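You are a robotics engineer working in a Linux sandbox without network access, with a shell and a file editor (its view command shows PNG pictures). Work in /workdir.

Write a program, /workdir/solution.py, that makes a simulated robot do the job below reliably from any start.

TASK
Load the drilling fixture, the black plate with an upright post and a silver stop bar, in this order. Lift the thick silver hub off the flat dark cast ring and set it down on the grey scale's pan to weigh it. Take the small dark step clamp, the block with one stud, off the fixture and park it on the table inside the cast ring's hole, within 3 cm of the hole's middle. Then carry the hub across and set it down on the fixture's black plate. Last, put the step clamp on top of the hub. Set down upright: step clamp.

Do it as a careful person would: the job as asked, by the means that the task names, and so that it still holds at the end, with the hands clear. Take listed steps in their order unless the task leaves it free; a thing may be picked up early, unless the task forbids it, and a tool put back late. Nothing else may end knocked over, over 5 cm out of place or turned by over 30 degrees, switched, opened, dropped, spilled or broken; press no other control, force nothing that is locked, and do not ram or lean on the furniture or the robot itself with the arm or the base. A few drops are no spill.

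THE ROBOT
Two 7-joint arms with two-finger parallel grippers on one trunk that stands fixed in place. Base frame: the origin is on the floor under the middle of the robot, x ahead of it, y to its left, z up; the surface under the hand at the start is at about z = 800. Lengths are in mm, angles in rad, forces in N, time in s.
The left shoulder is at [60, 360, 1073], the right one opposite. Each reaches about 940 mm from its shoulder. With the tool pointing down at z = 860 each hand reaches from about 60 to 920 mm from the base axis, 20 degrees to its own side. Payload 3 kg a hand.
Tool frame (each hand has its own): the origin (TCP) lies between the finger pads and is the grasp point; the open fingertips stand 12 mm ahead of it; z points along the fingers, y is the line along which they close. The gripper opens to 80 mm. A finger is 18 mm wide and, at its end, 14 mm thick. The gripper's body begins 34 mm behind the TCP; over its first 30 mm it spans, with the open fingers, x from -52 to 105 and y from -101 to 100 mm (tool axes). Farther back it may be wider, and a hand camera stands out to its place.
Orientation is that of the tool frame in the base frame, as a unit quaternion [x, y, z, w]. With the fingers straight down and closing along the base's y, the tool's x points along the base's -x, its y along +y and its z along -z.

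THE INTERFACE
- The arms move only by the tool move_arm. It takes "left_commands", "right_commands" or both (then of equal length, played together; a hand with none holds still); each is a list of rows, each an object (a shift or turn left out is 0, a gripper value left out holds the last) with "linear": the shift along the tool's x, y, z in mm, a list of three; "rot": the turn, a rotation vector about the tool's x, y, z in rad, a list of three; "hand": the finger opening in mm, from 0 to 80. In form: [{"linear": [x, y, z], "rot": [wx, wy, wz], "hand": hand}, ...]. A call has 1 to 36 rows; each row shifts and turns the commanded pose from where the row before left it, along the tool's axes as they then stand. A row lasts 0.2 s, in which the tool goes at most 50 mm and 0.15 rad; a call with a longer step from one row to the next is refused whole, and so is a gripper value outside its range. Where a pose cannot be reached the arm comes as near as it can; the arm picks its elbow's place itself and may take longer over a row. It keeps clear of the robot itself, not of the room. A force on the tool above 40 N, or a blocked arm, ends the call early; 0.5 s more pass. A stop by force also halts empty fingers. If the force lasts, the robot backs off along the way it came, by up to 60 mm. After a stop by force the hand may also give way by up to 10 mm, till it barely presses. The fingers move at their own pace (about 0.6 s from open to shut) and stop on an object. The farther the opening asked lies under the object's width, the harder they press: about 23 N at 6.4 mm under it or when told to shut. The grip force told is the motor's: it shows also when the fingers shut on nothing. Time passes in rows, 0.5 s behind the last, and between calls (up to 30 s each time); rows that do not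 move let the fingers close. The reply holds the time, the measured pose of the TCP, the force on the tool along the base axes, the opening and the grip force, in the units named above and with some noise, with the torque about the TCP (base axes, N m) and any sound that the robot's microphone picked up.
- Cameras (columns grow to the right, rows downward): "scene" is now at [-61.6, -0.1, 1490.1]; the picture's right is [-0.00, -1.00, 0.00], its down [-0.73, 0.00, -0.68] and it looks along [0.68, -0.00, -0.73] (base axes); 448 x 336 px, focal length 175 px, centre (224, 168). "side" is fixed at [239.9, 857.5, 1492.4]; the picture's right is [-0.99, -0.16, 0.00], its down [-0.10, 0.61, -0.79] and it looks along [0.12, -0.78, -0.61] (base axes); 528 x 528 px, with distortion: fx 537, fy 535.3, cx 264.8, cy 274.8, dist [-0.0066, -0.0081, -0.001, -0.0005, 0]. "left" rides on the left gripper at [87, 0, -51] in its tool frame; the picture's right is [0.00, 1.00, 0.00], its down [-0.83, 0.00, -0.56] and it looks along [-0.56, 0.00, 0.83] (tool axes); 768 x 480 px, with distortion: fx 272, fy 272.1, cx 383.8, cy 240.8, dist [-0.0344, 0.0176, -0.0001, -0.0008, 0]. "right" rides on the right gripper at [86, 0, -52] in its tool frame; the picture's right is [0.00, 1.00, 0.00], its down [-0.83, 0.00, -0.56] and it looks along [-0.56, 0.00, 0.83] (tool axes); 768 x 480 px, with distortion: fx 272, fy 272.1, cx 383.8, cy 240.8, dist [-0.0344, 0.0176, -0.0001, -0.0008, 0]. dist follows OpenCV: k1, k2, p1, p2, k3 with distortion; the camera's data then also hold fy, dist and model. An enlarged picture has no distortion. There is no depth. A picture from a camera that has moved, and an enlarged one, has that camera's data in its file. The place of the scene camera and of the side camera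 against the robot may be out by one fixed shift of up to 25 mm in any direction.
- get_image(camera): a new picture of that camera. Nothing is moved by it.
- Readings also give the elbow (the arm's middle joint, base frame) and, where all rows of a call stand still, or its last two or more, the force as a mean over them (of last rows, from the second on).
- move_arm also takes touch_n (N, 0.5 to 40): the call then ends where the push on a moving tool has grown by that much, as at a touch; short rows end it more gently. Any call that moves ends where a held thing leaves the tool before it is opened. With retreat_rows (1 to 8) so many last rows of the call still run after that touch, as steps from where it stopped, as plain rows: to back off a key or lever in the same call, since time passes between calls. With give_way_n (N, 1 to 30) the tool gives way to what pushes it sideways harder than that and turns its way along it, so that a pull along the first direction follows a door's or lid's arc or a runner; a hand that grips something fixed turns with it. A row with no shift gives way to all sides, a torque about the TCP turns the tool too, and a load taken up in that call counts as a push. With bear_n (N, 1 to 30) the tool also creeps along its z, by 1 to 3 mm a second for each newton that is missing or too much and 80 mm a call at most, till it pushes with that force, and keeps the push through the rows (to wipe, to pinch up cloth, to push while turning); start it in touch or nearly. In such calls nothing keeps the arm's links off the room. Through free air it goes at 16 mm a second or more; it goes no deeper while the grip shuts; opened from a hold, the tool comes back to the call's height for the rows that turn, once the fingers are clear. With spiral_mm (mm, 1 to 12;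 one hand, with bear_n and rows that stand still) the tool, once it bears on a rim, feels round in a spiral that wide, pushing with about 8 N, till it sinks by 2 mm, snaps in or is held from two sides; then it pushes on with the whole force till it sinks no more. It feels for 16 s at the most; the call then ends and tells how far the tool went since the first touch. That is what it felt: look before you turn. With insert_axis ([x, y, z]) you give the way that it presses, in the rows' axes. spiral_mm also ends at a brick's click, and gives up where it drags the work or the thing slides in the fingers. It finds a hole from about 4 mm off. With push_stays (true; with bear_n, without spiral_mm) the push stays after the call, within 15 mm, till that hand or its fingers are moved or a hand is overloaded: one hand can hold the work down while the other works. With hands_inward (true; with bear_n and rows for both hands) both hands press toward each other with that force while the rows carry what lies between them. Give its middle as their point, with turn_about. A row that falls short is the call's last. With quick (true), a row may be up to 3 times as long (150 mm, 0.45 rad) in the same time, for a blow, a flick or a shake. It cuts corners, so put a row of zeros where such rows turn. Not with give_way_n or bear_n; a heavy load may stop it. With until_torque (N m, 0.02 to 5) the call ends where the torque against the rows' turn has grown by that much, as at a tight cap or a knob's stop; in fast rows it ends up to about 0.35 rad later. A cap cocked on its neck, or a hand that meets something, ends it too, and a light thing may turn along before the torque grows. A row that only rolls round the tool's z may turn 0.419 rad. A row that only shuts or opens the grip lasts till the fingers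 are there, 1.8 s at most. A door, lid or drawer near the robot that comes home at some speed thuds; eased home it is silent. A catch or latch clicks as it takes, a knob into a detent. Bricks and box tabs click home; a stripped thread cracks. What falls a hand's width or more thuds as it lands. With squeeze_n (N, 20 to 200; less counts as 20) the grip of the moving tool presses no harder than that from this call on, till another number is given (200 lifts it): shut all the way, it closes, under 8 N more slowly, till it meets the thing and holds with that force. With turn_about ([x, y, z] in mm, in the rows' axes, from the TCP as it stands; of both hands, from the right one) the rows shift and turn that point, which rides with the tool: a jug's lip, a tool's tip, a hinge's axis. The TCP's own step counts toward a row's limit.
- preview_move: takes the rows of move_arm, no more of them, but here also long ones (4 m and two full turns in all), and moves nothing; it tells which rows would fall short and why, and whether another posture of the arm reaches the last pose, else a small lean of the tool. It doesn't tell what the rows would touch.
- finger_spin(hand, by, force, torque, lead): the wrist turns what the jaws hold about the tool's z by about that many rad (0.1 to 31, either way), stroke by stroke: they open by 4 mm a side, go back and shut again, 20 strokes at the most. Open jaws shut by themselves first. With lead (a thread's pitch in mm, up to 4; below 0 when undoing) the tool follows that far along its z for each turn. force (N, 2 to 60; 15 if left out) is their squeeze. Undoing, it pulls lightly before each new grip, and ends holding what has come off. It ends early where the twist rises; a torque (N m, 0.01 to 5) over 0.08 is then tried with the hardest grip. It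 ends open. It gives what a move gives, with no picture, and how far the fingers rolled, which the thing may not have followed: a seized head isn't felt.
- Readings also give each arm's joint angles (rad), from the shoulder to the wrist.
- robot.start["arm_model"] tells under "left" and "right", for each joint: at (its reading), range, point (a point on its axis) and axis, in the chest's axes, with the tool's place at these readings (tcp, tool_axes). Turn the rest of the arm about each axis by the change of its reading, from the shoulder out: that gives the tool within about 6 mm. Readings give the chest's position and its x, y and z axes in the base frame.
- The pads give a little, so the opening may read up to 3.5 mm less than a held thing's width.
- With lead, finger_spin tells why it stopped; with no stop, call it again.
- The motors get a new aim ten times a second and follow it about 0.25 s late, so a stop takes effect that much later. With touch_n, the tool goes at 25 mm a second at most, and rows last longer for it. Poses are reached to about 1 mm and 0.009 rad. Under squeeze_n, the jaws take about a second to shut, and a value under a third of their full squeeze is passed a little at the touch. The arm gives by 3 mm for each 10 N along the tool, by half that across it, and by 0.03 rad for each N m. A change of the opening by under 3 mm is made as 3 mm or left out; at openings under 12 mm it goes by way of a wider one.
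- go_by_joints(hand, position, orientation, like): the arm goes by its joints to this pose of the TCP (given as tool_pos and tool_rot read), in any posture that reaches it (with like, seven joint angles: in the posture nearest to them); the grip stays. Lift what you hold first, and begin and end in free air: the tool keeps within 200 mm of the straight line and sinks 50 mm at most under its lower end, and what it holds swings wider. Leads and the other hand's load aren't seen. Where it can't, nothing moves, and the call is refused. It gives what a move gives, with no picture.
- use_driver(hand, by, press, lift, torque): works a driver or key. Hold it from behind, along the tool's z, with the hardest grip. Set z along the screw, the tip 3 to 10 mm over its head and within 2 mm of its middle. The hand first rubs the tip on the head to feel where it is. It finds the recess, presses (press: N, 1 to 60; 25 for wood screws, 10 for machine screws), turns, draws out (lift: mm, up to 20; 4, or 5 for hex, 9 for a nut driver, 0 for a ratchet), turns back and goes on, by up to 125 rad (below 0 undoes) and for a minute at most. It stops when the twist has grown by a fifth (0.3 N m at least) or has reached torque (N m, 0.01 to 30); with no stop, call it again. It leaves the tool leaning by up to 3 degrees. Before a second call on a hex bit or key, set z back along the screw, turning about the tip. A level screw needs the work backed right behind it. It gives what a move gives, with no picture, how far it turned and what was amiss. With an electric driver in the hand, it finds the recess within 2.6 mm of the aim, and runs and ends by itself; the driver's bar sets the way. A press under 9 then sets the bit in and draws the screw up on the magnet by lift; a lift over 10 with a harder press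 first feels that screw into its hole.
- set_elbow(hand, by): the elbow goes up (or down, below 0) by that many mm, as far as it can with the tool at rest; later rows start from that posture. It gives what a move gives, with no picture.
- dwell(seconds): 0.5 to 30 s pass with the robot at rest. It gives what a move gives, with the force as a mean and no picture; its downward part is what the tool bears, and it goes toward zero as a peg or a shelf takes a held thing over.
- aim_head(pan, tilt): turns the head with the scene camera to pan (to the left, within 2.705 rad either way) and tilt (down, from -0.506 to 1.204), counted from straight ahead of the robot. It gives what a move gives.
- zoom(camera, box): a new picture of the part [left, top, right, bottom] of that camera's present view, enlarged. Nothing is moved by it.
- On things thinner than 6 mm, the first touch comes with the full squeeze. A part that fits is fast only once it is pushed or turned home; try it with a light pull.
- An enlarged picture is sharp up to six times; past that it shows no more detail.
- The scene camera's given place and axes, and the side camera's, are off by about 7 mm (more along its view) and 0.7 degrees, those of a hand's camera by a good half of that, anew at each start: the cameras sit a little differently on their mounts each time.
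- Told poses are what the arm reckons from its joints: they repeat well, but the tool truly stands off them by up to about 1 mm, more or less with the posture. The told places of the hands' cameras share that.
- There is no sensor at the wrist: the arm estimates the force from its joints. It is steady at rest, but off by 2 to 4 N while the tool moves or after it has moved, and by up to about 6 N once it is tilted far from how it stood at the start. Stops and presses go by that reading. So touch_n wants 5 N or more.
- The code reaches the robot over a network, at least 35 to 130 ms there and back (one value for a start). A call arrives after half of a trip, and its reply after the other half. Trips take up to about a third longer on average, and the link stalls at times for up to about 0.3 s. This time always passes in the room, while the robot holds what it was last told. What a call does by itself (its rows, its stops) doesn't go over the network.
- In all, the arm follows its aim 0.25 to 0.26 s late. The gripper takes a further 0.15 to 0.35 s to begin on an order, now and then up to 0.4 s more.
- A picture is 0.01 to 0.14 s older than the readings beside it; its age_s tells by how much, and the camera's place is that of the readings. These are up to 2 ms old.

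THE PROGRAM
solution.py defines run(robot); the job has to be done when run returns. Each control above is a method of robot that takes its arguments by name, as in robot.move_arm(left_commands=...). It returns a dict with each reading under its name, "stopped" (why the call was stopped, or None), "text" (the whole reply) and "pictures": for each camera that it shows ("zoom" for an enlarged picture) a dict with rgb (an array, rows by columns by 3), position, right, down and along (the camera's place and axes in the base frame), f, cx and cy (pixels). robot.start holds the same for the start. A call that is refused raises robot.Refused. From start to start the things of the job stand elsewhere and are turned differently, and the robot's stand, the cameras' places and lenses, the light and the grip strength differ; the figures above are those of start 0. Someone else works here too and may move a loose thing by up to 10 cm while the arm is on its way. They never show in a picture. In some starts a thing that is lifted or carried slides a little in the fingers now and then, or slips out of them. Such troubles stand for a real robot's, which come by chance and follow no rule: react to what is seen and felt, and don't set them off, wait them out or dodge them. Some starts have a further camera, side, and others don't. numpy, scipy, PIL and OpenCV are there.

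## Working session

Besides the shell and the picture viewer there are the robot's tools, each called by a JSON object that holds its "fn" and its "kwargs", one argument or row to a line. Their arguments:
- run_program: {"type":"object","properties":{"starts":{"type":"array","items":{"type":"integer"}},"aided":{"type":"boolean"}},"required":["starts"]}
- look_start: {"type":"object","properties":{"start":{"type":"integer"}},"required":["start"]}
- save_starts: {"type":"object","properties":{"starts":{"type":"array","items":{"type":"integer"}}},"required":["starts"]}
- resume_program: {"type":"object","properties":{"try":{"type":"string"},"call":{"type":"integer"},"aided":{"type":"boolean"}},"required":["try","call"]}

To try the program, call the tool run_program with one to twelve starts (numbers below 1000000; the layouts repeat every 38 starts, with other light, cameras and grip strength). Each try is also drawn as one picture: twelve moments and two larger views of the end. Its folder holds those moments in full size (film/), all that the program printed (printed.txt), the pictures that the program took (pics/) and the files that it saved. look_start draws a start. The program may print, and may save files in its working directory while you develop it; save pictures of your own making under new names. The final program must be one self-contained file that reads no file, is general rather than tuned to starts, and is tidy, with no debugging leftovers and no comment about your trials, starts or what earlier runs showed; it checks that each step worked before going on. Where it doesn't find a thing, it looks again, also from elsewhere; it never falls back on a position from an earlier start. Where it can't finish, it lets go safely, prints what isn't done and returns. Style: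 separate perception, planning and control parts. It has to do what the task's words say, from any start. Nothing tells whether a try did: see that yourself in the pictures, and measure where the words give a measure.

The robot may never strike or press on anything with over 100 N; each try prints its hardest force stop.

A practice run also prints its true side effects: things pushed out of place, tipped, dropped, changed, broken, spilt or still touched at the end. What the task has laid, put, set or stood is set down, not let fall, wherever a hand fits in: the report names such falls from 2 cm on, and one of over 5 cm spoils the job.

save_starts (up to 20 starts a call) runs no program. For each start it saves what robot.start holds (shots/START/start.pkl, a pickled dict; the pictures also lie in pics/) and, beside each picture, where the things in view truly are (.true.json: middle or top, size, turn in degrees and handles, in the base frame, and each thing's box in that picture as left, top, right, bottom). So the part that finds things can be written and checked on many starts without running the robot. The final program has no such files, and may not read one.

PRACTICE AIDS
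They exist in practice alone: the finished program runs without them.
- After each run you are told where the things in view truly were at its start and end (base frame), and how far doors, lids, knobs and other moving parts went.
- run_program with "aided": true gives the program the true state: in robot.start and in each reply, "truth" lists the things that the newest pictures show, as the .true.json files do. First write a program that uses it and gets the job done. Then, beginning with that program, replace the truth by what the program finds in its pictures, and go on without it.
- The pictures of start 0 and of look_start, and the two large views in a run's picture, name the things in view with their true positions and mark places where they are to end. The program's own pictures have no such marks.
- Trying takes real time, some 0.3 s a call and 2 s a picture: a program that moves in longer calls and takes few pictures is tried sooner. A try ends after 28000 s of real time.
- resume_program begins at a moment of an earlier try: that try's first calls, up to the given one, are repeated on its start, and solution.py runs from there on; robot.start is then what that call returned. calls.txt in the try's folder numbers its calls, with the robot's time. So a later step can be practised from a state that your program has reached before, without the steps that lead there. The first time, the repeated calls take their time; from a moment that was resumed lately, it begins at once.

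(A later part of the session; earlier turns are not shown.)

```bash
cd /workdir && wc -l src/*; grep -v -E "pic [0-9]+$|get_image|>> (hub|clamp)" runs/011_start19/log.txt | cut -c1-210
```

```text
  239 src/a_shapes.py
  225 src/b_vision.py
  214 src/c_world.py
  273 src/d_plan.py
  371 src/e_control.py
 1322 total
   0.0       >> fixture (array([490.,  16., 800.]), 90.0, 0)
   0.0       >> scale (array([570., 246., 800.]), 90.0, 0)
   0.0       >> ring (array([ 600., -214.,  800.]), 90.0, 0)
   0.0       >> jaw (array([800.,  16., 800.]), 90.0, 0)
   2.2   move right 7 [379.1, -500.5, 1179.7] F [1.0, 0.6, -0.2] w 80.1 0.1  
   5.8   move left 11 [380.2, 499.8, 1180.1] F [-1.6, 0.8, -0.7] w 80.1 0.0  
   7.0   aim_head {'pan': 0.0, 'tilt': 0.86}
   7.0   zoom {'camera': 'scene', 'box': [91, 59, 356, 258]}
   7.0     discover fixtureerr[8.5 0.1 0. ] yaw0.1 tilt0.0/0 scaleerr[ 5.1 -3.2  0. ] yaw-0.1 tilt0.0/0 huberr[4.4 4.8 0. ] yaw0.0 tilt0.0/0 ringerr[5.9 4.2 0. ] yaw0.0 tilt0.0/0 11.8s
  23.0   move left 13 [523.0, 18.2, 1000.1] F [-1.6, 0.1, -1.5] w 9.5 0.0  
  26.2   move left 12 [572.9, 288.3, 1001.1] F [0.4, -1.8, -0.2] w 9.5 0.1  
  31.5   move left 19 [527.6, 118.4, 1000.1] F [-1.1, 1.5, -0.7] w 9.5 0.1  
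  34.4   move left 11 [379.5, 499.4, 1178.7] F [0.0, 0.2, -0.6] w 9.5 0.0  
  37.8   move right 14 [525.1, 15.9, 999.2] F [-1.6, -0.7, -2.0] w 9.7 0.1  
  41.0   move right 12 [602.1, -248.5, 998.6] F [0.3, 0.2, -0.8] w 9.7 0.1  
  45.7   move right 19 [544.3, -86.4, 1000.8] F [1.6, 0.2, -0.6] w 9.7 0.1  
  45.7     calibrate fixture err[0.  0.7 0.9] yaw0.3 tilt0.0/0 scale err[-0.9  0.7  0.9] yaw0.1 tilt0.0/0 hub err[0.  0.8 0.9] yaw0.0 tilt0.0/0 ring err[-0.4  1.4  0.9] yaw0.0 tilt0.0/0 12.0s
  45.7     locate left clamp err[-0.2  0.5  0.9] yaw0.4 tilt0.0/0 m0.92 s1.00 6.0s
  67.0   move right 12 [380.7, -500.1, 1180.1] F [1.9, -0.8, -1.1] w 9.7 0.0  
  67.0   zoom {'camera': 'scene', 'box': [120, 68, 342, 234]}
  67.0     is_gone scene fixture False m0.90 s1.00 0.1s
  67.0     is_gone scene scale False m0.90 s1.00 0.1s
  67.0     is_gone scene hub False m0.80 s1.00 0.1s
  67.0     is_gone scene ring False m0.92 s0.50 0.1s
  67.0     is_gone scene clamp False m0.84 s1.00 0.1s
  67.0     map_table [(array([339.7,   0.1]), 24, 70)] 1.3s
  67.0 CHOOSE weigh the hub on the scale right yaw -0.04 lean 0.00 room 20.0 None
  71.6   move right 10 [600.0, -214.2, 975.3] F [0.0, 0.6, -0.5] w 9.7 0.1  
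  71.6     locate right hub err[-0.4  0.7  0.9] yaw0.0 tilt0.0/0 m0.80 s1.00 0.4s
  75.3   move right 7 [600.1, -213.5, 916.4] F [0.8, 0.1, -0.3] w 9.7 0.0 10 
  75.3     locate right hub err[-0.6  0.9  0.9] yaw0.0 tilt0.0/0 m0.82 s0.88 0.5s
  78.5   move right 6 [599.4, -212.8, 872.7] F [0.9, -0.8, 0.3] w 9.7 0.0 10 
  84.1   move right 1 [599.7, -213.4, 872.5] F [0.3, -2.7, -0.5] w 33.0 0.1  
  88.3   move right 1 [599.3, -213.3, 876.4] F [0.7, 0.3, -25.7] w 33.0 0.1  
  88.3     locate_held hub err[-0.7  0.3  1.5] yaw0.0 tilt0.2/0 m0.83 s0.80 change[ 0.2  0.3 -0.3] 0.4s
  88.3     is_gone right scale False m0.00 s0.00 0.0s
  92.9   move right 9 [665.4, -139.6, 884.1] F [1.6, -0.9, -25.2] w 33.0 0.1  
  92.9     locate_held hub err[-1.1  1.   1.4] yaw0.0 tilt0.3/0 m0.85 s0.79 change[-0.3  0.   0.1] 0.5s
  92.9     is_gone right scale False m0.00 s0.00 0.0s
  97.1   move right 9 [666.5, -23.2, 884.0] F [1.6, 1.5, -25.3] w 33.0 0.1  
  97.1     locate_held hub err[-0.5  0.   0.6] yaw0.0 tilt0.4/0 m0.87 s0.80 change[-0.7 -1.4 -0.6] 0.3s
  97.1     is_gone right scale False m0.00 s0.00 0.0s
 102.7   move right 9 [664.0, 70.2, 886.5] F [0.8, 0.1, -25.7] w 33.0 0.2  
 102.7     locate_held hub err[-1.   0.9  0.6] yaw0.0 tilt0.6/1 m0.89 s0.79 change[0.1 0.3 0.5] 0.4s
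 102.7     is_gone right scale False m0.76 s0.17 0.1s
 108.1   move right 9 [636.0, 172.4, 892.7] F [-0.5, -1.7, -24.7] w 33.0 0.0  
 108.1     locate_held hub err[-1.3  0.5  1. ] yaw0.0 tilt1.2/1 m0.90 s0.79 change[-0.1  0.6  0.2] 0.4s
 108.1     is_gone right scale False m0.30 s0.08 0.1s
 113.2   move right 9 [552.1, 246.9, 887.8] F [0.8, 1.1, -25.9] w 33.0 0.0  
 113.2     locate_held hub err[-1.8  0.2  1.3] yaw0.0 tilt1.3/1 m0.87 s0.78 change[ 0.2 -0.6  0.2] 0.4s
 113.2     is_gone right scale False m0.72 s0.25 0.1s
 117.1   move right 11 [552.7, 247.8, 875.3] F [-1.9, -1.1, -5.0] w 33.0 0.1 8 
 118.5   move right 1 [552.6, 247.7, 873.6] F [0.4, 0.2, -0.3] w 9.9 0.1  
 120.4   move right 6 [552.7, 246.7, 975.8] F [0.8, -0.6, -0.8] w 9.9 0.1  
 120.4     locate right hub err[-0.4 -0.   0.9] yaw0.0 tilt0.0/0 m0.82 s1.00 0.4s
 120.4 PRINT done: weigh the hub on the scale
 125.4   move right 19 [378.8, -498.9, 1180.4] F [1.0, 0.1, -1.3] w 9.9 0.2  
 125.4   zoom {'camera': 'scene', 'box': [99, 69, 322, 236]}
 125.4     is_gone scene fixture False m0.90 s1.00 0.1s
 125.4     is_gone scene scale False m0.85 s0.52 0.1s
 125.4     is_gone scene hub False m0.70 s1.00 0.1s
 125.4     is_gone scene ring False m0.93 s1.00 0.1s
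 125.4     is_gone scene clamp False m0.86 s1.00 0.1s
 125.4     map_table [(array([338.2,   0.3]), 24, 70)] 1.0s
 125.4 CHOOSE park the clamp in the ring's hole right yaw -0.25 lean 0.00 room 20.0 None
 131.0   move right 14 [499.8, 4.9, 972.5] F [0.6, -0.1, -0.2] w 35.9 0.1  
 131.0     locate right clamp err[-1.   0.8  0.9] yaw-0.1 tilt0.0/0 m0.84 s1.00 0.6s
 135.2   move right 8 [499.9, 6.1, 907.7] F [0.4, -0.1, -0.4] w 35.9 0.0 10 
 135.2     locate right clamp err[-0.9  0.8  0.9] yaw-0.1 tilt0.0/0 m0.80 s1.00 0.6s
 138.6   move right 6 [499.1, 6.5, 861.1] F [0.6, -0.4, -0.2] w 35.9 0.0 10 
 139.8   move right 1 [499.0, 6.5, 861.1] F [0.3, -0.1, -0.3] w 17.7 27.2  
 140.6   move right 1 [499.2, 7.2, 872.2] F [1.5, -0.8, -5.0] w 17.7 27.3  
 140.6     locate_held clamp err[-0.   1.4  1.4] yaw0.1 tilt2.8/0 m0.79 s0.74 change[0.8 0.1 1.3] 0.5s
 140.6     is_gone right ring False m0.73 s0.69 0.1s
 144.1   move right 9 [571.6, -86.3, 873.5] F [-0.7, 1.6, -4.5] w 17.7 27.1  
 144.1     locate_held clamp err[-0.6  1.2  0.6] yaw0.3 tilt1.9/0 m0.87 s0.75 change[-0.   0.2 -1.1] 0.4s
 144.1     is_gone right ring False m0.69 s0.62 0.1s
 147.3   move right 9 [597.8, -192.9, 865.0] F [1.5, 0.1, -5.2] w 17.7 27.3  
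 147.3     locate_held clamp err[-0.1  0.4  1.3] yaw0.7 tilt2.9/0 m0.82 s0.74 change[0.4 0.  0.2] 0.3s
 147.3     is_gone right ring False m0.57 s0.62 0.1s
 149.2   move right 2 [598.1, -193.0, 845.4] F [0.3, 0.6, -6.0] w 17.7 26.7 8 
 151.2   move right 7 [597.5, -192.7, 836.1] F [0.9, 0.5, -3.1] w 17.7 26.9 8 stopped in row 7 (right hand): the force on the tool changed by as much as was asked; the commanded pose now lies on the row's line,
 152.2   move right 1 [597.6, -192.6, 836.3] F [0.2, 0.7, 0.6] w 35.7 0.0  
 154.2   move right 7 [597.5, -193.2, 975.7] F [1.8, 0.1, -1.1] w 35.7 0.0  
 154.2     locate right clamp err[-0.4  0.1  0.9] yaw0.9 tilt0.0/0 m0.82 s1.00 0.5s
 154.2 PRINT done: park the clamp in the ring's hole
 157.7   move right 11 [380.3, -500.6, 1178.5] F [1.4, 0.3, -0.8] w 35.7 0.1  
 157.7   zoom {'camera': 'scene', 'box': [109, 68, 329, 233]}
 157.7     is_gone scene fixture False m0.90 s1.00 0.1s
 157.7     is_gone scene scale False m0.90 s0.52 0.0s
 157.7     is_gone scene hub False m0.69 s1.00 0.1s
 157.7     is_gone scene ring False m0.91 s1.00 0.1s
 157.7     is_gone scene clamp False m0.84 s1.00 0.1s
 157.7     map_table [(array([337.8,   0.5]), 24, 70)] 0.9s
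 157.7 CHOOSE set the hub on the fixture's plate left yaw -0.00 lean -0.00 room 20.0 None
 161.6   move left 9 [552.5, 248.4, 975.8] F [-1.4, 2.1, -0.5] w 9.5 0.0  
 161.6     locate left hub err[-0.6 -0.5  0.9] yaw0.0 tilt0.0/0 m0.88 s1.00 0.5s
 165.4   move left 7 [552.8, 247.7, 918.9] F [-0.4, 1.5, 1.5] w 9.5 0.0 10 
 165.4     locate left hub err[-0.3 -0.6  0.9] yaw0.0 tilt0.0/0 m0.87 s0.91 0.5s
 168.7   move left 6 [552.9, 247.3, 874.2] F [-1.9, 1.3, 1.5] w 9.5 0.0 10 
 174.3   move left 1 [553.0, 247.3, 874.1] F [-1.5, 1.8, 1.4] w 33.0 0.0  
 175.9   move left 1 [551.8, 246.9, 877.4] F [-1.7, 0.7, -24.9] w 33.0 0.1  
 175.9     locate_held hub err[-0.5 -0.5  2.1] yaw0.0 tilt0.3/0 m0.87 s0.80 change[0.  0.3 0.9] 0.5s
 175.9     is_gone left fixture False m0.59 s0.13 0.1s
 179.4   move left 9 [559.5, 147.4, 892.9] F [-0.8, 1.0, -25.6] w 33.0 0.1  
 179.4     locate_held hub err[-0.7  0.   2. ] yaw0.0 tilt0.6/0 m0.85 s0.80 change[-0.5 -0.1 -0.6] 0.4s
 179.4     is_gone left fixture False m0.56 s0.09 0.1s
 183.7   move left 9 [564.5, 42.4, 905.2] F [-1.0, 0.2, -24.8] w 33.0 0.0  
 183.7     locate_held hub err[-0.7 -0.3  1.4] yaw0.0 tilt0.3/0 m0.90 s0.80 change[-0.1 -0.2  0. ] 0.3s
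 183.7     is_gone left fixture False m0.62 s0.10 0.1s
 186.7   move left 9 [514.6, -1.5, 892.2] F [0.6, -0.1, -25.5] w 33.0 0.0  
 186.7     locate_held hub err[-0.9 -0.2  1.7] yaw0.0 tilt0.1/0 m0.90 s0.80 change[0.3 0.2 0.4] 0.4s
 186.7     is_gone left fixture False m0.68 s0.44 0.1s
 189.9   move left 10 [515.5, -2.1, 881.2] F [-3.6, 4.0, -6.9] w 33.0 0.1 8 stopped in row 10 (left hand): the force on the tool changed by as much as was asked; the commanded pose now lies on the row's line, a
 191.5   move left 1 [514.8, -2.2, 881.6] F [-1.2, 0.1, 0.7] w 10.0 0.0  
 193.2   move left 5 [514.3, -2.1, 976.0] F [0.5, 0.2, -1.5] w 10.0 0.0  
 193.2     locate left hub err[-1.1  0.   0.9] yaw0.0 tilt0.0/0 m0.86 s1.00 0.3s
 193.2 PRINT done: set the hub on the fixture's plate
 197.0   move left 14 [381.0, 502.0, 1177.4] F [-0.3, -1.4, -2.0] w 10.0 0.0  
 197.0   zoom {'camera': 'scene', 'box': [120, 68, 341, 234]}
 197.0     is_gone scene fixture False m0.89 s0.91 0.1s
 197.0     is_gone scene scale False m0.90 s1.00 0.1s
 197.0     is_gone scene hub False m0.73 s0.82 0.1s
 197.0     is_gone scene ring False m0.92 s1.00 0.1s
 197.0     is_gone scene clamp False m0.84 s1.00 0.1s
 197.0     map_table [(array([338.2,   2.5]), 24, 70)] 1.7s
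 197.0 CHOOSE put the clamp on the hub right yaw -0.00 lean 0.00 room 18.1 None
 202.7   move right 11 [597.2, -192.8, 976.3] F [0.8, 0.0, -0.4] w 35.7 0.1  
 202.7     locate right clamp err[-0.4  0.   0.9] yaw0.9 tilt0.0/0 m0.78 s1.00 0.3s
 207.8   move right 11 [598.5, -193.1, 881.3] F [-0.1, -0.2, -0.5] w 35.7 0.1 10 
 207.8     locate right clamp err[-0.3  0.4  0.9] yaw0.7 tilt0.0/0 m0.85 s1.00 0.4s
 210.9   move right 6 [598.0, -193.2, 835.6] F [1.0, -0.3, 0.0] w 35.7 0.0 10 
 212.2   move right 1 [598.0, -193.2, 835.6] F [1.4, -0.3, -0.1] w 17.9 26.8  
 213.1   move right 1 [597.8, -192.9, 847.5] F [0.1, -0.6, -5.8] w 17.9 27.1  
 213.1     locate_held clamp err[0.8 0.4 0.6] yaw1.1 tilt2.2/0 m0.87 s0.76 change[ 1.2 -0.4 -0.2] 0.4s
 213.1     is_gone right hub False m0.00 s0.00 0.0s
 216.7   move right 11 [643.9, -81.0, 864.4] F [1.0, -0.2, -5.8] w 17.9 26.5  
 216.7     locate_held clamp err[-0.1  0.9 -0. ] yaw0.9 tilt2.0/0 m0.84 s0.78 change[ 0.   0.7 -0.5] 0.4s
 216.7     is_gone right hub False m0.79 s0.18 0.0s
 220.1   move right 10 [629.4, 1.0, 918.5] F [1.3, -0.3, -5.9] w 17.9 26.9  
 220.1     locate_held clamp err[-0.1  0.5  0.3] yaw0.6 tilt1.6/0 m0.84 s0.79 change[-0.4 -0.5  0.2] 0.4s
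 220.1     is_gone right hub False m0.60 s0.35 0.1s
 223.6   move right 11 [513.8, 17.8, 933.4] F [1.2, -0.6, -4.8] w 17.9 27.1  
 223.6     locate_held clamp err[0.4 1.2 0.1] yaw1.2 tilt1.2/0 m0.82 s0.79 change[-0.1  0.1 -0.2] 0.4s
 223.6     is_gone right hub False m0.68 s0.66 0.1s
 226.7   move right 8 [514.8, 17.8, 920.9] F [1.0, -0.6, -2.8] w 17.9 26.7 8 stopped in row 8 (right hand): the force on the tool changed by as much as was asked; the commanded pose now lies on the row's line, 
 227.7   move right 1 [514.9, 17.8, 921.1] F [0.7, -0.4, 0.5] w 35.9 0.0  
 228.9   move right 3 [514.0, 18.1, 975.8] F [0.5, 0.0, -1.7] w 35.9 0.0  
 228.9     locate right clamp err[-0.8  0.3  0.9] yaw0.8 tilt0.0/0 m0.85 s1.00 0.6s
 228.9 PRINT done: put the clamp on the hub
 233.0   move right 14 [378.3, -500.2, 1179.2] F [-0.1, 0.7, -0.1] w 35.9 0.0  
 233.0   zoom {'camera': 'scene', 'box': [108, 66, 334, 236]}
 233.0     is_gone scene fixture False m0.90 s0.91 0.1s
 233.0     is_gone scene scale False m0.92 s1.00 0.1s
 233.0     is_gone scene hub False m0.73 s0.63 0.1s
 233.0     is_gone scene ring False m0.93 s1.00 0.1s
 233.0     is_gone scene clamp False m0.86 s1.00 0.1s
 233.0     map_table [(array([347.5,   0.7]), 24, 64)] 0.9s
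```

View /workdir/runs/011_start19/film.png

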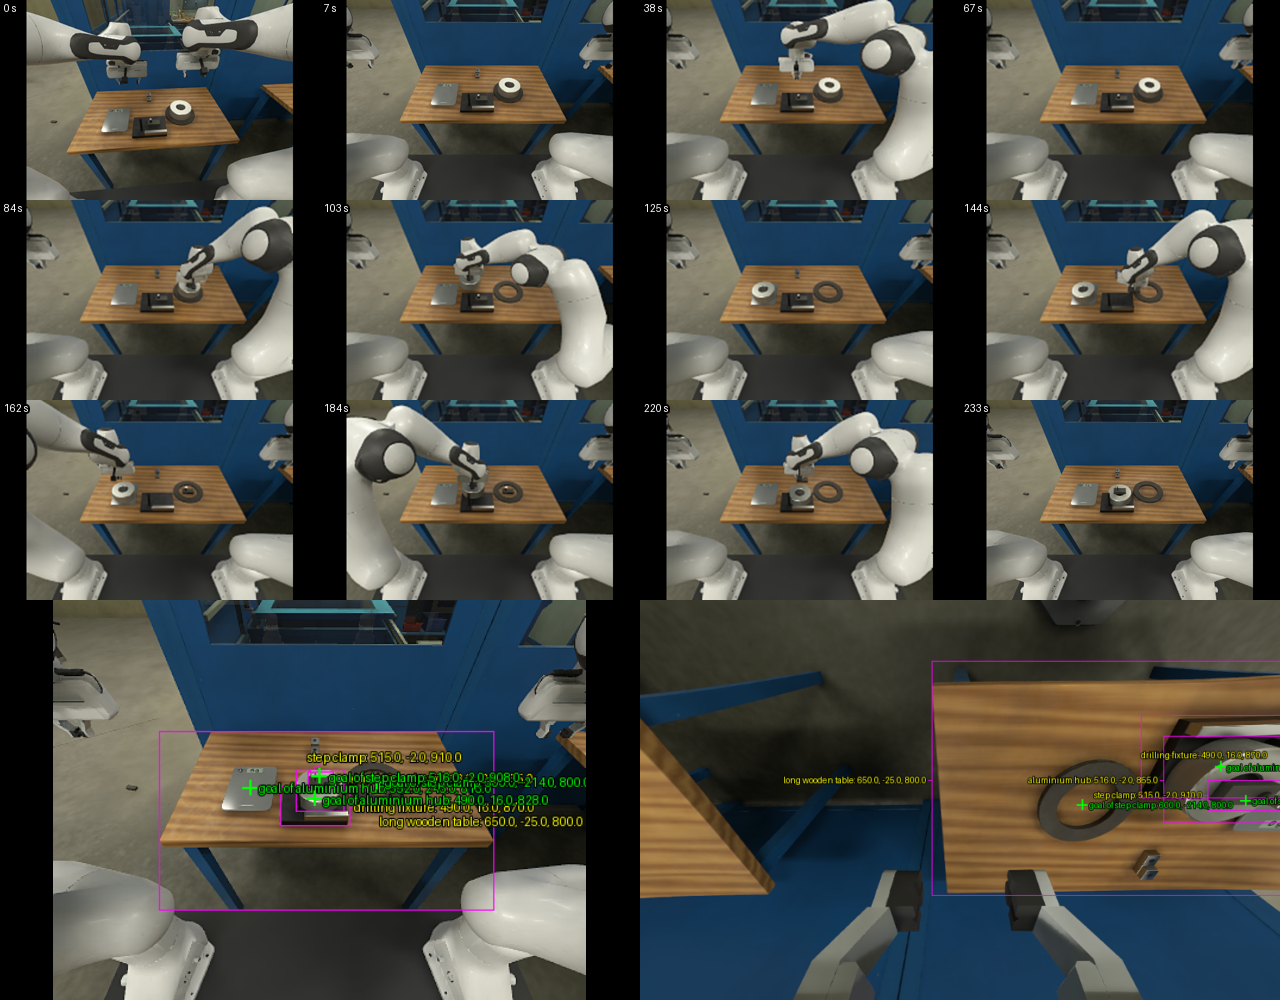

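{"fn": "run_program", "kwargs": {
  "starts": [20,21,22,23,24,25,26,27,28,29,30,31],
  "aided": true
}}

```text
start 20: the program ran to its end; ended at 214 s after 105 calls; force stops 0; side effects: none; picture: runs/012_start20/film.png
truly, at the start (base frame, mm): aluminium hub middle [550.0, -200.0, 846.0], turned 90.0 degrees; parts scale pan top [502.0, 260.0, 818.0], turned 90.0 degrees; step clamp middle [450.0, 0.0, 850.0], turned 90.0 degrees; long wooden table top [600.0, 75.0, 800.0], turned 90.0 degrees; drilling fixture middle [440.0, 30.0, 870.0], turned 90.0 degrees; parts scale tare button middle [606.0, 315.0, 819.0], slid to -0.0 (shut 0.0, open 2.0); parts scale middle [520.0, 260.0, 809.0], turned 90.0 degrees; cast ring blank middle [550.0, -200.0, 808.0], turned 90.0 degrees; spare chuck jaw middle [750.0, 30.0, 820.0], turned 90.0 degrees
truly, at the end (base frame, mm): aluminium hub middle [465.0, 11.0, 855.0], turned 90.0 degrees; parts scale pan top [502.0, 260.0, 818.0], turned 90.0 degrees; step clamp middle [464.0, 12.0, 910.0], turned 90.0 degrees; long wooden table top [600.0, 75.0, 800.0], turned 90.0 degrees; drilling fixture middle [440.0, 30.0, 870.0], turned 90.0 degrees
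truly, parts that move: parts scale tare button slides from 0 (shut) to 2 (open) mm: -0 at the start, -0 to -0 on the way, -0 at the end
done: weigh the hub on the scale
done: park the clamp in the ring's hole
done: set the hub on the fixture's plate
done: put the clamp on the hub
sim 214s real 463s cpu 53s pics 41

start 21: the program ran to its end; ended at 221 s after 107 calls; force stops 0; side effects: none; picture: runs/012_start21/film.png
truly, at the start (base frame, mm): aluminium hub middle [600.0, -143.0, 846.0], turned 90.0 degrees; parts scale pan top [552.0, 317.0, 818.0], turned 90.0 degrees; step clamp middle [500.0, 57.0, 850.0], turned 90.0 degrees; long wooden table top [650.0, -25.0, 800.0], turned 90.0 degrees; drilling fixture middle [490.0, 87.0, 870.0], turned 90.0 degrees; cast ring blank middle [600.0, -143.0, 808.0], turned 90.0 degrees; parts scale middle [570.0, 317.0, 809.0], turned 90.0 degrees; parts scale tare button middle [656.0, 372.0, 819.0], slid to -0.0 (shut 0.0, open 2.0)
truly, at the end (base frame, mm): aluminium hub middle [516.0, 68.0, 855.0], turned 90.0 degrees; parts scale pan top [552.0, 317.0, 818.0], turned 90.0 degrees; step clamp middle [515.0, 68.0, 910.0], turned 90.0 degrees; long wooden table top [650.0, -25.0, 800.0], turned 90.0 degrees; drilling fixture middle [490.0, 87.0, 870.0], turned 90.0 degrees
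truly, parts that move: parts scale tare button slides from 0 (shut) to 2 (open) mm: -0 at the start, -0 to -0 on the way, -0 at the end
done: weigh the hub on the scale
done: park the clamp in the ring's hole
done: set the hub on the fixture's plate
done: put the clamp on the hub
sim 221s real 451s cpu 46s pics 42

start 22: the program ran to its end; ended at 226 s after 114 calls; force stops 0; side effects: none; picture: runs/012_start22/film.png
truly, at the start (base frame, mm): aluminium hub middle [550.0, -317.0, 846.0], turned 90.0 degrees; parts scale pan top [502.0, 143.0, 818.0], turned 90.0 degrees; step clamp middle [450.0, -117.0, 850.0], turned 90.0 degrees; long wooden table top [600.0, 25.0, 800.0], turned 90.0 degrees; drilling fixture middle [440.0, -87.0, 870.0], turned 90.0 degrees; parts scale middle [520.0, 143.0, 809.0], turned 90.0 degrees; parts scale tare button middle [606.0, 198.0, 819.0], slid to -0.0 (shut 0.0, open 2.0); cast ring blank middle [550.0, -317.0, 808.0], turned 90.0 degrees
truly, at the end (base frame, mm): aluminium hub middle [465.0, -106.0, 855.0], turned 90.0 degrees; parts scale pan top [502.0, 143.0, 818.0], turned 90.0 degrees; step clamp middle [464.0, -105.0, 910.0], turned 86.0 degrees; long wooden table top [600.0, 25.0, 800.0], turned 90.0 degrees; drilling fixture middle [440.0, -87.0, 870.0], turned 90.0 degrees; cast ring blank middle [550.0, -317.0, 808.0], turned 90.0 degrees
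truly, parts that move: parts scale tare button slides from 0 (shut) to 2 (open) mm: -0 at the start, -0 to -0 on the way, -0 at the end
done: weigh the hub on the scale
park the clamp in the ring's hole: the clamp is not where it was
done: park the clamp in the ring's hole
done: set the hub on the fixture's plate
done: put the clamp on the hub
sim 226s real 431s cpu 52s pics 45

start 23: the program ran to its end; ended at 225 s after 107 calls; force stops 0; side effects: none; picture: runs/012_start23/film.png
truly, at the start (base frame, mm): aluminium hub middle [533.0, -205.0, 846.0], turned 90.0 degrees; parts scale pan top [485.0, 255.0, 818.0], turned 90.0 degrees; step clamp middle [433.0, -5.0, 850.0], turned 90.0 degrees; long wooden table top [650.0, 25.0, 800.0], turned 90.0 degrees; drilling fixture middle [423.0, 25.0, 870.0], turned 90.0 degrees; cast ring blank middle [533.0, -205.0, 808.0], turned 90.0 degrees; spare chuck jaw middle [733.0, 25.0, 820.0], turned 90.0 degrees; parts scale tare button middle [589.0, 310.0, 819.0], slid to -0.0 (shut 0.0, open 2.0); parts scale middle [503.0, 255.0, 809.0], turned 90.0 degrees
truly, at the end (base frame, mm): aluminium hub middle [447.0, 6.0, 855.0], turned 90.0 degrees; parts scale pan top [485.0, 255.0, 818.0], turned 90.0 degrees; step clamp middle [446.0, 6.0, 910.0], turned 90.0 degrees; long wooden table top [650.0, 25.0, 800.0], turned 90.0 degrees; drilling fixture middle [423.0, 25.0, 870.0], turned 90.0 degrees
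truly, parts that move: parts scale tare button slides from 0 (shut) to 2 (open) mm: -0 at the start, -0 to -0 on the way, -0 at the end
done: weigh the hub on the scale
done: park the clamp in the ring's hole
done: set the hub on the fixture's plate
done: put the clamp on the hub
sim 225s real 420s cpu 46s pics 42

start 24: the program ran to its end; ended at 247 s after 105 calls; force stops 0; side effects: none; picture: runs/012_start24/film.png
truly, at the start (base frame, mm): aluminium hub middle [650.0, -137.0, 846.0], turned 90.0 degrees; parts scale pan top [602.0, 323.0, 818.0], turned 90.0 degrees; step clamp middle [550.0, 63.0, 850.0], turned 90.0 degrees; long wooden table top [700.0, 25.0, 800.0], turned 90.0 degrees; drilling fixture middle [540.0, 93.0, 870.0], turned 90.0 degrees; cast ring blank middle [650.0, -137.0, 808.0], turned 90.0 degrees; parts scale middle [620.0, 323.0, 809.0], turned 90.0 degrees; parts scale tare button middle [706.0, 378.0, 819.0], slid to -0.0 (shut 0.0, open 2.0)
truly, at the end (base frame, mm): aluminium hub middle [566.0, 74.0, 855.0], turned 90.0 degrees; parts scale pan top [602.0, 323.0, 818.0], turned 90.0 degrees; step clamp middle [565.0, 74.0, 910.0], turned 90.0 degrees; long wooden table top [700.0, 25.0, 800.0], turned 90.0 degrees; drilling fixture middle [540.0, 93.0, 870.0], turned 90.0 degrees
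truly, parts that move: parts scale tare button slides from 0 (shut) to 2 (open) mm: -0 at the start, -0 to -0 on the way, -0 at the end
done: weigh the hub on the scale
done: park the clamp in the ring's hole
done: set the hub on the fixture's plate
done: put the clamp on the hub
sim 246s real 476s cpu 44s pics 41

start 25: the program ran to its end; ended at 242 s after 116 calls; force stops 0; side effects: none; picture: runs/012_start25/film.png
truly, at the start (base frame, mm): aluminium hub middle [550.0, -262.0, 846.0], turned 90.0 degrees; parts scale pan top [502.0, 198.0, 818.0], turned 90.0 degrees; step clamp middle [450.0, -62.0, 850.0], turned 90.0 degrees; long wooden table top [600.0, 25.0, 800.0], turned 90.0 degrees; drilling fixture middle [440.0, -32.0, 870.0], turned 90.0 degrees; spare chuck jaw middle [750.0, -32.0, 820.0], turned 90.0 degrees; parts scale middle [520.0, 198.0, 809.0], turned 90.0 degrees; parts scale tare button middle [606.0, 253.0, 819.0], slid to -0.0 (shut 0.0, open 2.0); cast ring blank middle [550.0, -262.0, 808.0], turned 90.0 degrees
truly, at the end (base frame, mm): aluminium hub middle [465.0, -51.0, 855.0], turned 90.0 degrees; parts scale pan top [502.0, 198.0, 818.0], turned 90.0 degrees; step clamp middle [464.0, -51.0, 910.0], turned 91.0 degrees; long wooden table top [600.0, 25.0, 800.0], turned 90.0 degrees; drilling fixture middle [440.0, -32.0, 870.0], turned 90.0 degrees
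truly, parts that move: parts scale tare button slides from 0 (shut) to 2 (open) mm: -0 at the start, -0 to -0 on the way, -0 at the end
done: weigh the hub on the scale
park the clamp in the ring's hole: the clamp is not where it was
done: park the clamp in the ring's hole
done: set the hub on the fixture's plate
done: put the clamp on the hub
sim 242s real 468s cpu 54s pics 46

start 26: the program ran to its end; ended at 217 s after 107 calls; force stops 0; side effects: none; picture: runs/012_start26/film.png
truly, at the start (base frame, mm): aluminium hub middle [600.0, -86.0, 846.0], turned 90.0 degrees; parts scale pan top [552.0, 374.0, 818.0], turned 90.0 degrees; step clamp middle [500.0, 114.0, 850.0], turned 90.0 degrees; long wooden table top [650.0, 25.0, 800.0], turned 90.0 degrees; drilling fixture middle [490.0, 144.0, 870.0], turned 90.0 degrees; parts scale middle [570.0, 374.0, 809.0], turned 90.0 degrees; cast ring blank middle [600.0, -86.0, 808.0], turned 90.0 degrees; parts scale tare button middle [656.0, 429.0, 819.0], slid to -0.0 (shut 0.0, open 2.0)
truly, at the end (base frame, mm): aluminium hub middle [514.0, 126.0, 855.0], turned 90.0 degrees; parts scale pan top [552.0, 374.0, 818.0], turned 90.0 degrees; step clamp middle [513.0, 126.0, 910.0], turned 90.0 degrees; long wooden table top [650.0, 25.0, 800.0], turned 90.0 degrees; drilling fixture middle [490.0, 144.0, 870.0], turned 90.0 degrees; parts scale middle [570.0, 374.0, 809.0], turned 90.0 degrees
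truly, parts that move: parts scale tare button slides from 0 (shut) to 2 (open) mm: -0 at the start, -0 to -0 on the way, -0 at the end
done: weigh the hub on the scale
done: park the clamp in the ring's hole
done: set the hub on the fixture's plate
done: put the clamp on the hub
sim 217s real 425s cpu 48s pics 42

start 27: the program ran to its end; ended at 227 s after 110 calls; force stops 0; side effects: none; picture: runs/012_start27/film.png
truly, at the start (base frame, mm): aluminium hub middle [600.0, -75.0, 846.0], turned 90.0 degrees; parts scale pan top [552.0, 385.0, 818.0], turned 90.0 degrees; step clamp middle [500.0, 125.0, 850.0], turned 90.0 degrees; long wooden table top [650.0, -25.0, 800.0], turned 90.0 degrees; drilling fixture middle [490.0, 155.0, 870.0], turned 90.0 degrees; parts scale middle [570.0, 385.0, 809.0], turned 90.0 degrees; cast ring blank middle [600.0, -75.0, 808.0], turned 90.0 degrees; parts scale tare button middle [656.0, 440.0, 819.0], slid to -0.0 (shut 0.0, open 2.0)
truly, at the end (base frame, mm): aluminium hub middle [515.0, 137.0, 855.0], turned 90.0 degrees; parts scale pan top [552.0, 385.0, 818.0], turned 90.0 degrees; step clamp middle [515.0, 136.0, 910.0], turned 90.0 degrees; long wooden table top [650.0, -25.0, 800.0], turned 90.0 degrees; drilling fixture middle [490.0, 155.0, 870.0], turned 90.0 degrees; parts scale middle [570.0, 385.0, 809.0], turned 90.0 degrees
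truly, parts that move: parts scale tare button slides from 0 (shut) to 2 (open) mm: -0 at the start, -0 to -0 on the way, -0 at the end
done: weigh the hub on the scale
done: park the clamp in the ring's hole
done: set the hub on the fixture's plate
done: put the clamp on the hub
sim 227s real 436s cpu 48s pics 44

start 28: the program ran to its end; ended at 224 s after 107 calls; force stops 0; side effects: none; picture: runs/012_start28/film.png
truly, at the start (base frame, mm): aluminium hub middle [600.0, -395.0, 846.0], turned 90.0 degrees; parts scale pan top [552.0, 65.0, 818.0], turned 90.0 degrees; step clamp middle [500.0, -195.0, 850.0], turned 90.0 degrees; long wooden table top [650.0, 25.0, 800.0], turned 90.0 degrees; drilling fixture middle [490.0, -165.0, 870.0], turned 90.0 degrees; parts scale middle [570.0, 65.0, 809.0], turned 90.0 degrees; parts scale tare button middle [656.0, 120.0, 819.0], slid to -0.0 (shut 0.0, open 2.0); cast ring blank middle [600.0, -395.0, 808.0], turned 90.0 degrees
truly, at the end (base frame, mm): aluminium hub middle [515.0, -184.0, 855.0], turned 90.0 degrees; parts scale pan top [552.0, 65.0, 818.0], turned 90.0 degrees; step clamp middle [515.0, -183.0, 910.0], turned 90.0 degrees; long wooden table top [650.0, 25.0, 800.0], turned 90.0 degrees; drilling fixture middle [490.0, -165.0, 870.0], turned 90.0 degrees; cast ring blank middle [600.0, -395.0, 808.0], turned 90.0 degrees
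truly, parts that move: parts scale tare button slides from 0 (shut) to 2 (open) mm: -0 at the start, -0 to -0 on the way, -0 at the end
done: weigh the hub on the scale
done: park the clamp in the ring's hole
done: set the hub on the fixture's plate
done: put the clamp on the hub
sim 223s real 416s cpu 50s pics 42

start 29: the program ran to its end; ended at 233 s after 109 calls; force stops 0; side effects: none; picture: runs/012_start29/film.png
truly, at the start (base frame, mm): aluminium hub middle [600.0, -83.0, 846.0], turned 90.0 degrees; parts scale pan top [552.0, 377.0, 818.0], turned 90.0 degrees; step clamp middle [500.0, 117.0, 850.0], turned 90.0 degrees; long wooden table top [650.0, -25.0, 800.0], turned 90.0 degrees; drilling fixture middle [490.0, 147.0, 870.0], turned 90.0 degrees; cast ring blank middle [600.0, -83.0, 808.0], turned 90.0 degrees; parts scale middle [570.0, 377.0, 809.0], turned 90.0 degrees; parts scale tare button middle [656.0, 432.0, 819.0], slid to -0.0 (shut 0.0, open 2.0); spare chuck jaw middle [800.0, 147.0, 820.0], turned 90.0 degrees
truly, at the end (base frame, mm): aluminium hub middle [516.0, 129.0, 855.0], turned 89.0 degrees; parts scale pan top [552.0, 377.0, 818.0], turned 90.0 degrees; step clamp middle [515.0, 128.0, 910.0], turned 90.0 degrees; long wooden table top [650.0, -25.0, 800.0], turned 90.0 degrees; drilling fixture middle [490.0, 147.0, 870.0], turned 90.0 degrees; parts scale middle [570.0, 377.0, 809.0], turned 90.0 degrees
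truly, parts that move: parts scale tare button slides from 0 (shut) to 2 (open) mm: -0 at the start, -0 to -0 on the way, -0 at the end
done: weigh the hub on the scale
done: park the clamp in the ring's hole
done: set the hub on the fixture's plate
done: put the clamp on the hub
sim 233s real 444s cpu 47s pics 43

start 30: the program ran to its end; ended at 209 s after 81 calls; force stops 0; side effects: none; picture: runs/012_start30/film.png
truly, at the start (base frame, mm): aluminium hub middle [663.0, -205.0, 846.0], turned 90.0 degrees; parts scale pan top [615.0, 255.0, 818.0], turned 90.0 degrees; step clamp middle [563.0, -5.0, 850.0], turned 90.0 degrees; long wooden table top [650.0, 25.0, 800.0], turned 90.0 degrees; drilling fixture middle [553.0, 25.0, 870.0], turned 90.0 degrees; parts scale middle [633.0, 255.0, 809.0], turned 90.0 degrees; parts scale tare button middle [719.0, 310.0, 819.0], slid to -0.0 (shut 0.0, open 2.0); cast ring blank middle [663.0, -205.0, 808.0], turned 90.0 degrees; spare chuck jaw middle [863.0, 25.0, 820.0], turned 90.0 degrees
truly, at the end (base frame, mm): aluminium hub middle [528.0, 36.0, 927.0], turned 31.0 degrees; parts scale pan top [615.0, 255.0, 818.0], turned 90.0 degrees; step clamp middle [535.0, 32.0, 850.0], turned 110.0 degrees; long wooden table top [650.0, 25.0, 800.0], turned 90.0 degrees; drilling fixture middle [553.0, 25.0, 870.0], turned 90.0 degrees
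truly, parts that move: parts scale tare button slides from 0 (shut) to 2 (open) mm: -0 at the start, -0 to -0 on the way, -0 at the end
weigh the hub on the scale: something is in the hub's place
giving up: could not find the hub
not done: weigh the hub on the scale
not done: park the clamp in the ring's hole
not done: set the hub on the fixture's plate
not done: put the clamp on the hub
sim 200s real 450s cpu 66s pics 31

start 31: the program ran to its end; ended at 219 s after 108 calls; force stops 0; side effects: none; picture: runs/012_start31/film.png
truly, at the start (base frame, mm): aluminium hub middle [474.0, -255.0, 846.0], turned 90.0 degrees; parts scale pan top [426.0, 205.0, 818.0], turned 90.0 degrees; step clamp middle [374.0, -55.0, 850.0], turned 90.0 degrees; long wooden table top [600.0, -25.0, 800.0], turned 90.0 degrees; drilling fixture middle [364.0, -25.0, 870.0], turned 90.0 degrees; parts scale middle [444.0, 205.0, 809.0], turned 90.0 degrees; parts scale tare button middle [530.0, 260.0, 819.0], slid to -0.0 (shut 0.0, open 2.0); cast ring blank middle [474.0, -255.0, 808.0], turned 90.0 degrees; spare chuck jaw middle [674.0, -25.0, 820.0], turned 90.0 degrees
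truly, at the end (base frame, mm): aluminium hub middle [390.0, -44.0, 855.0], turned 90.0 degrees; parts scale pan top [426.0, 205.0, 818.0], turned 90.0 degrees; step clamp middle [389.0, -44.0, 910.0], turned 90.0 degrees; long wooden table top [600.0, -25.0, 800.0], turned 90.0 degrees; drilling fixture middle [364.0, -25.0, 870.0], turned 90.0 degrees
truly, parts that move: parts scale tare button slides from 0 (shut) to 2 (open) mm: -0 at the start, -0 to -0 on the way, -0 at the end
done: weigh the hub on the scale
done: park the clamp in the ring's hole
done: set the hub on the fixture's plate
done: put the clamp on the hub
sim 219s real 421s cpu 47s pics 43
```

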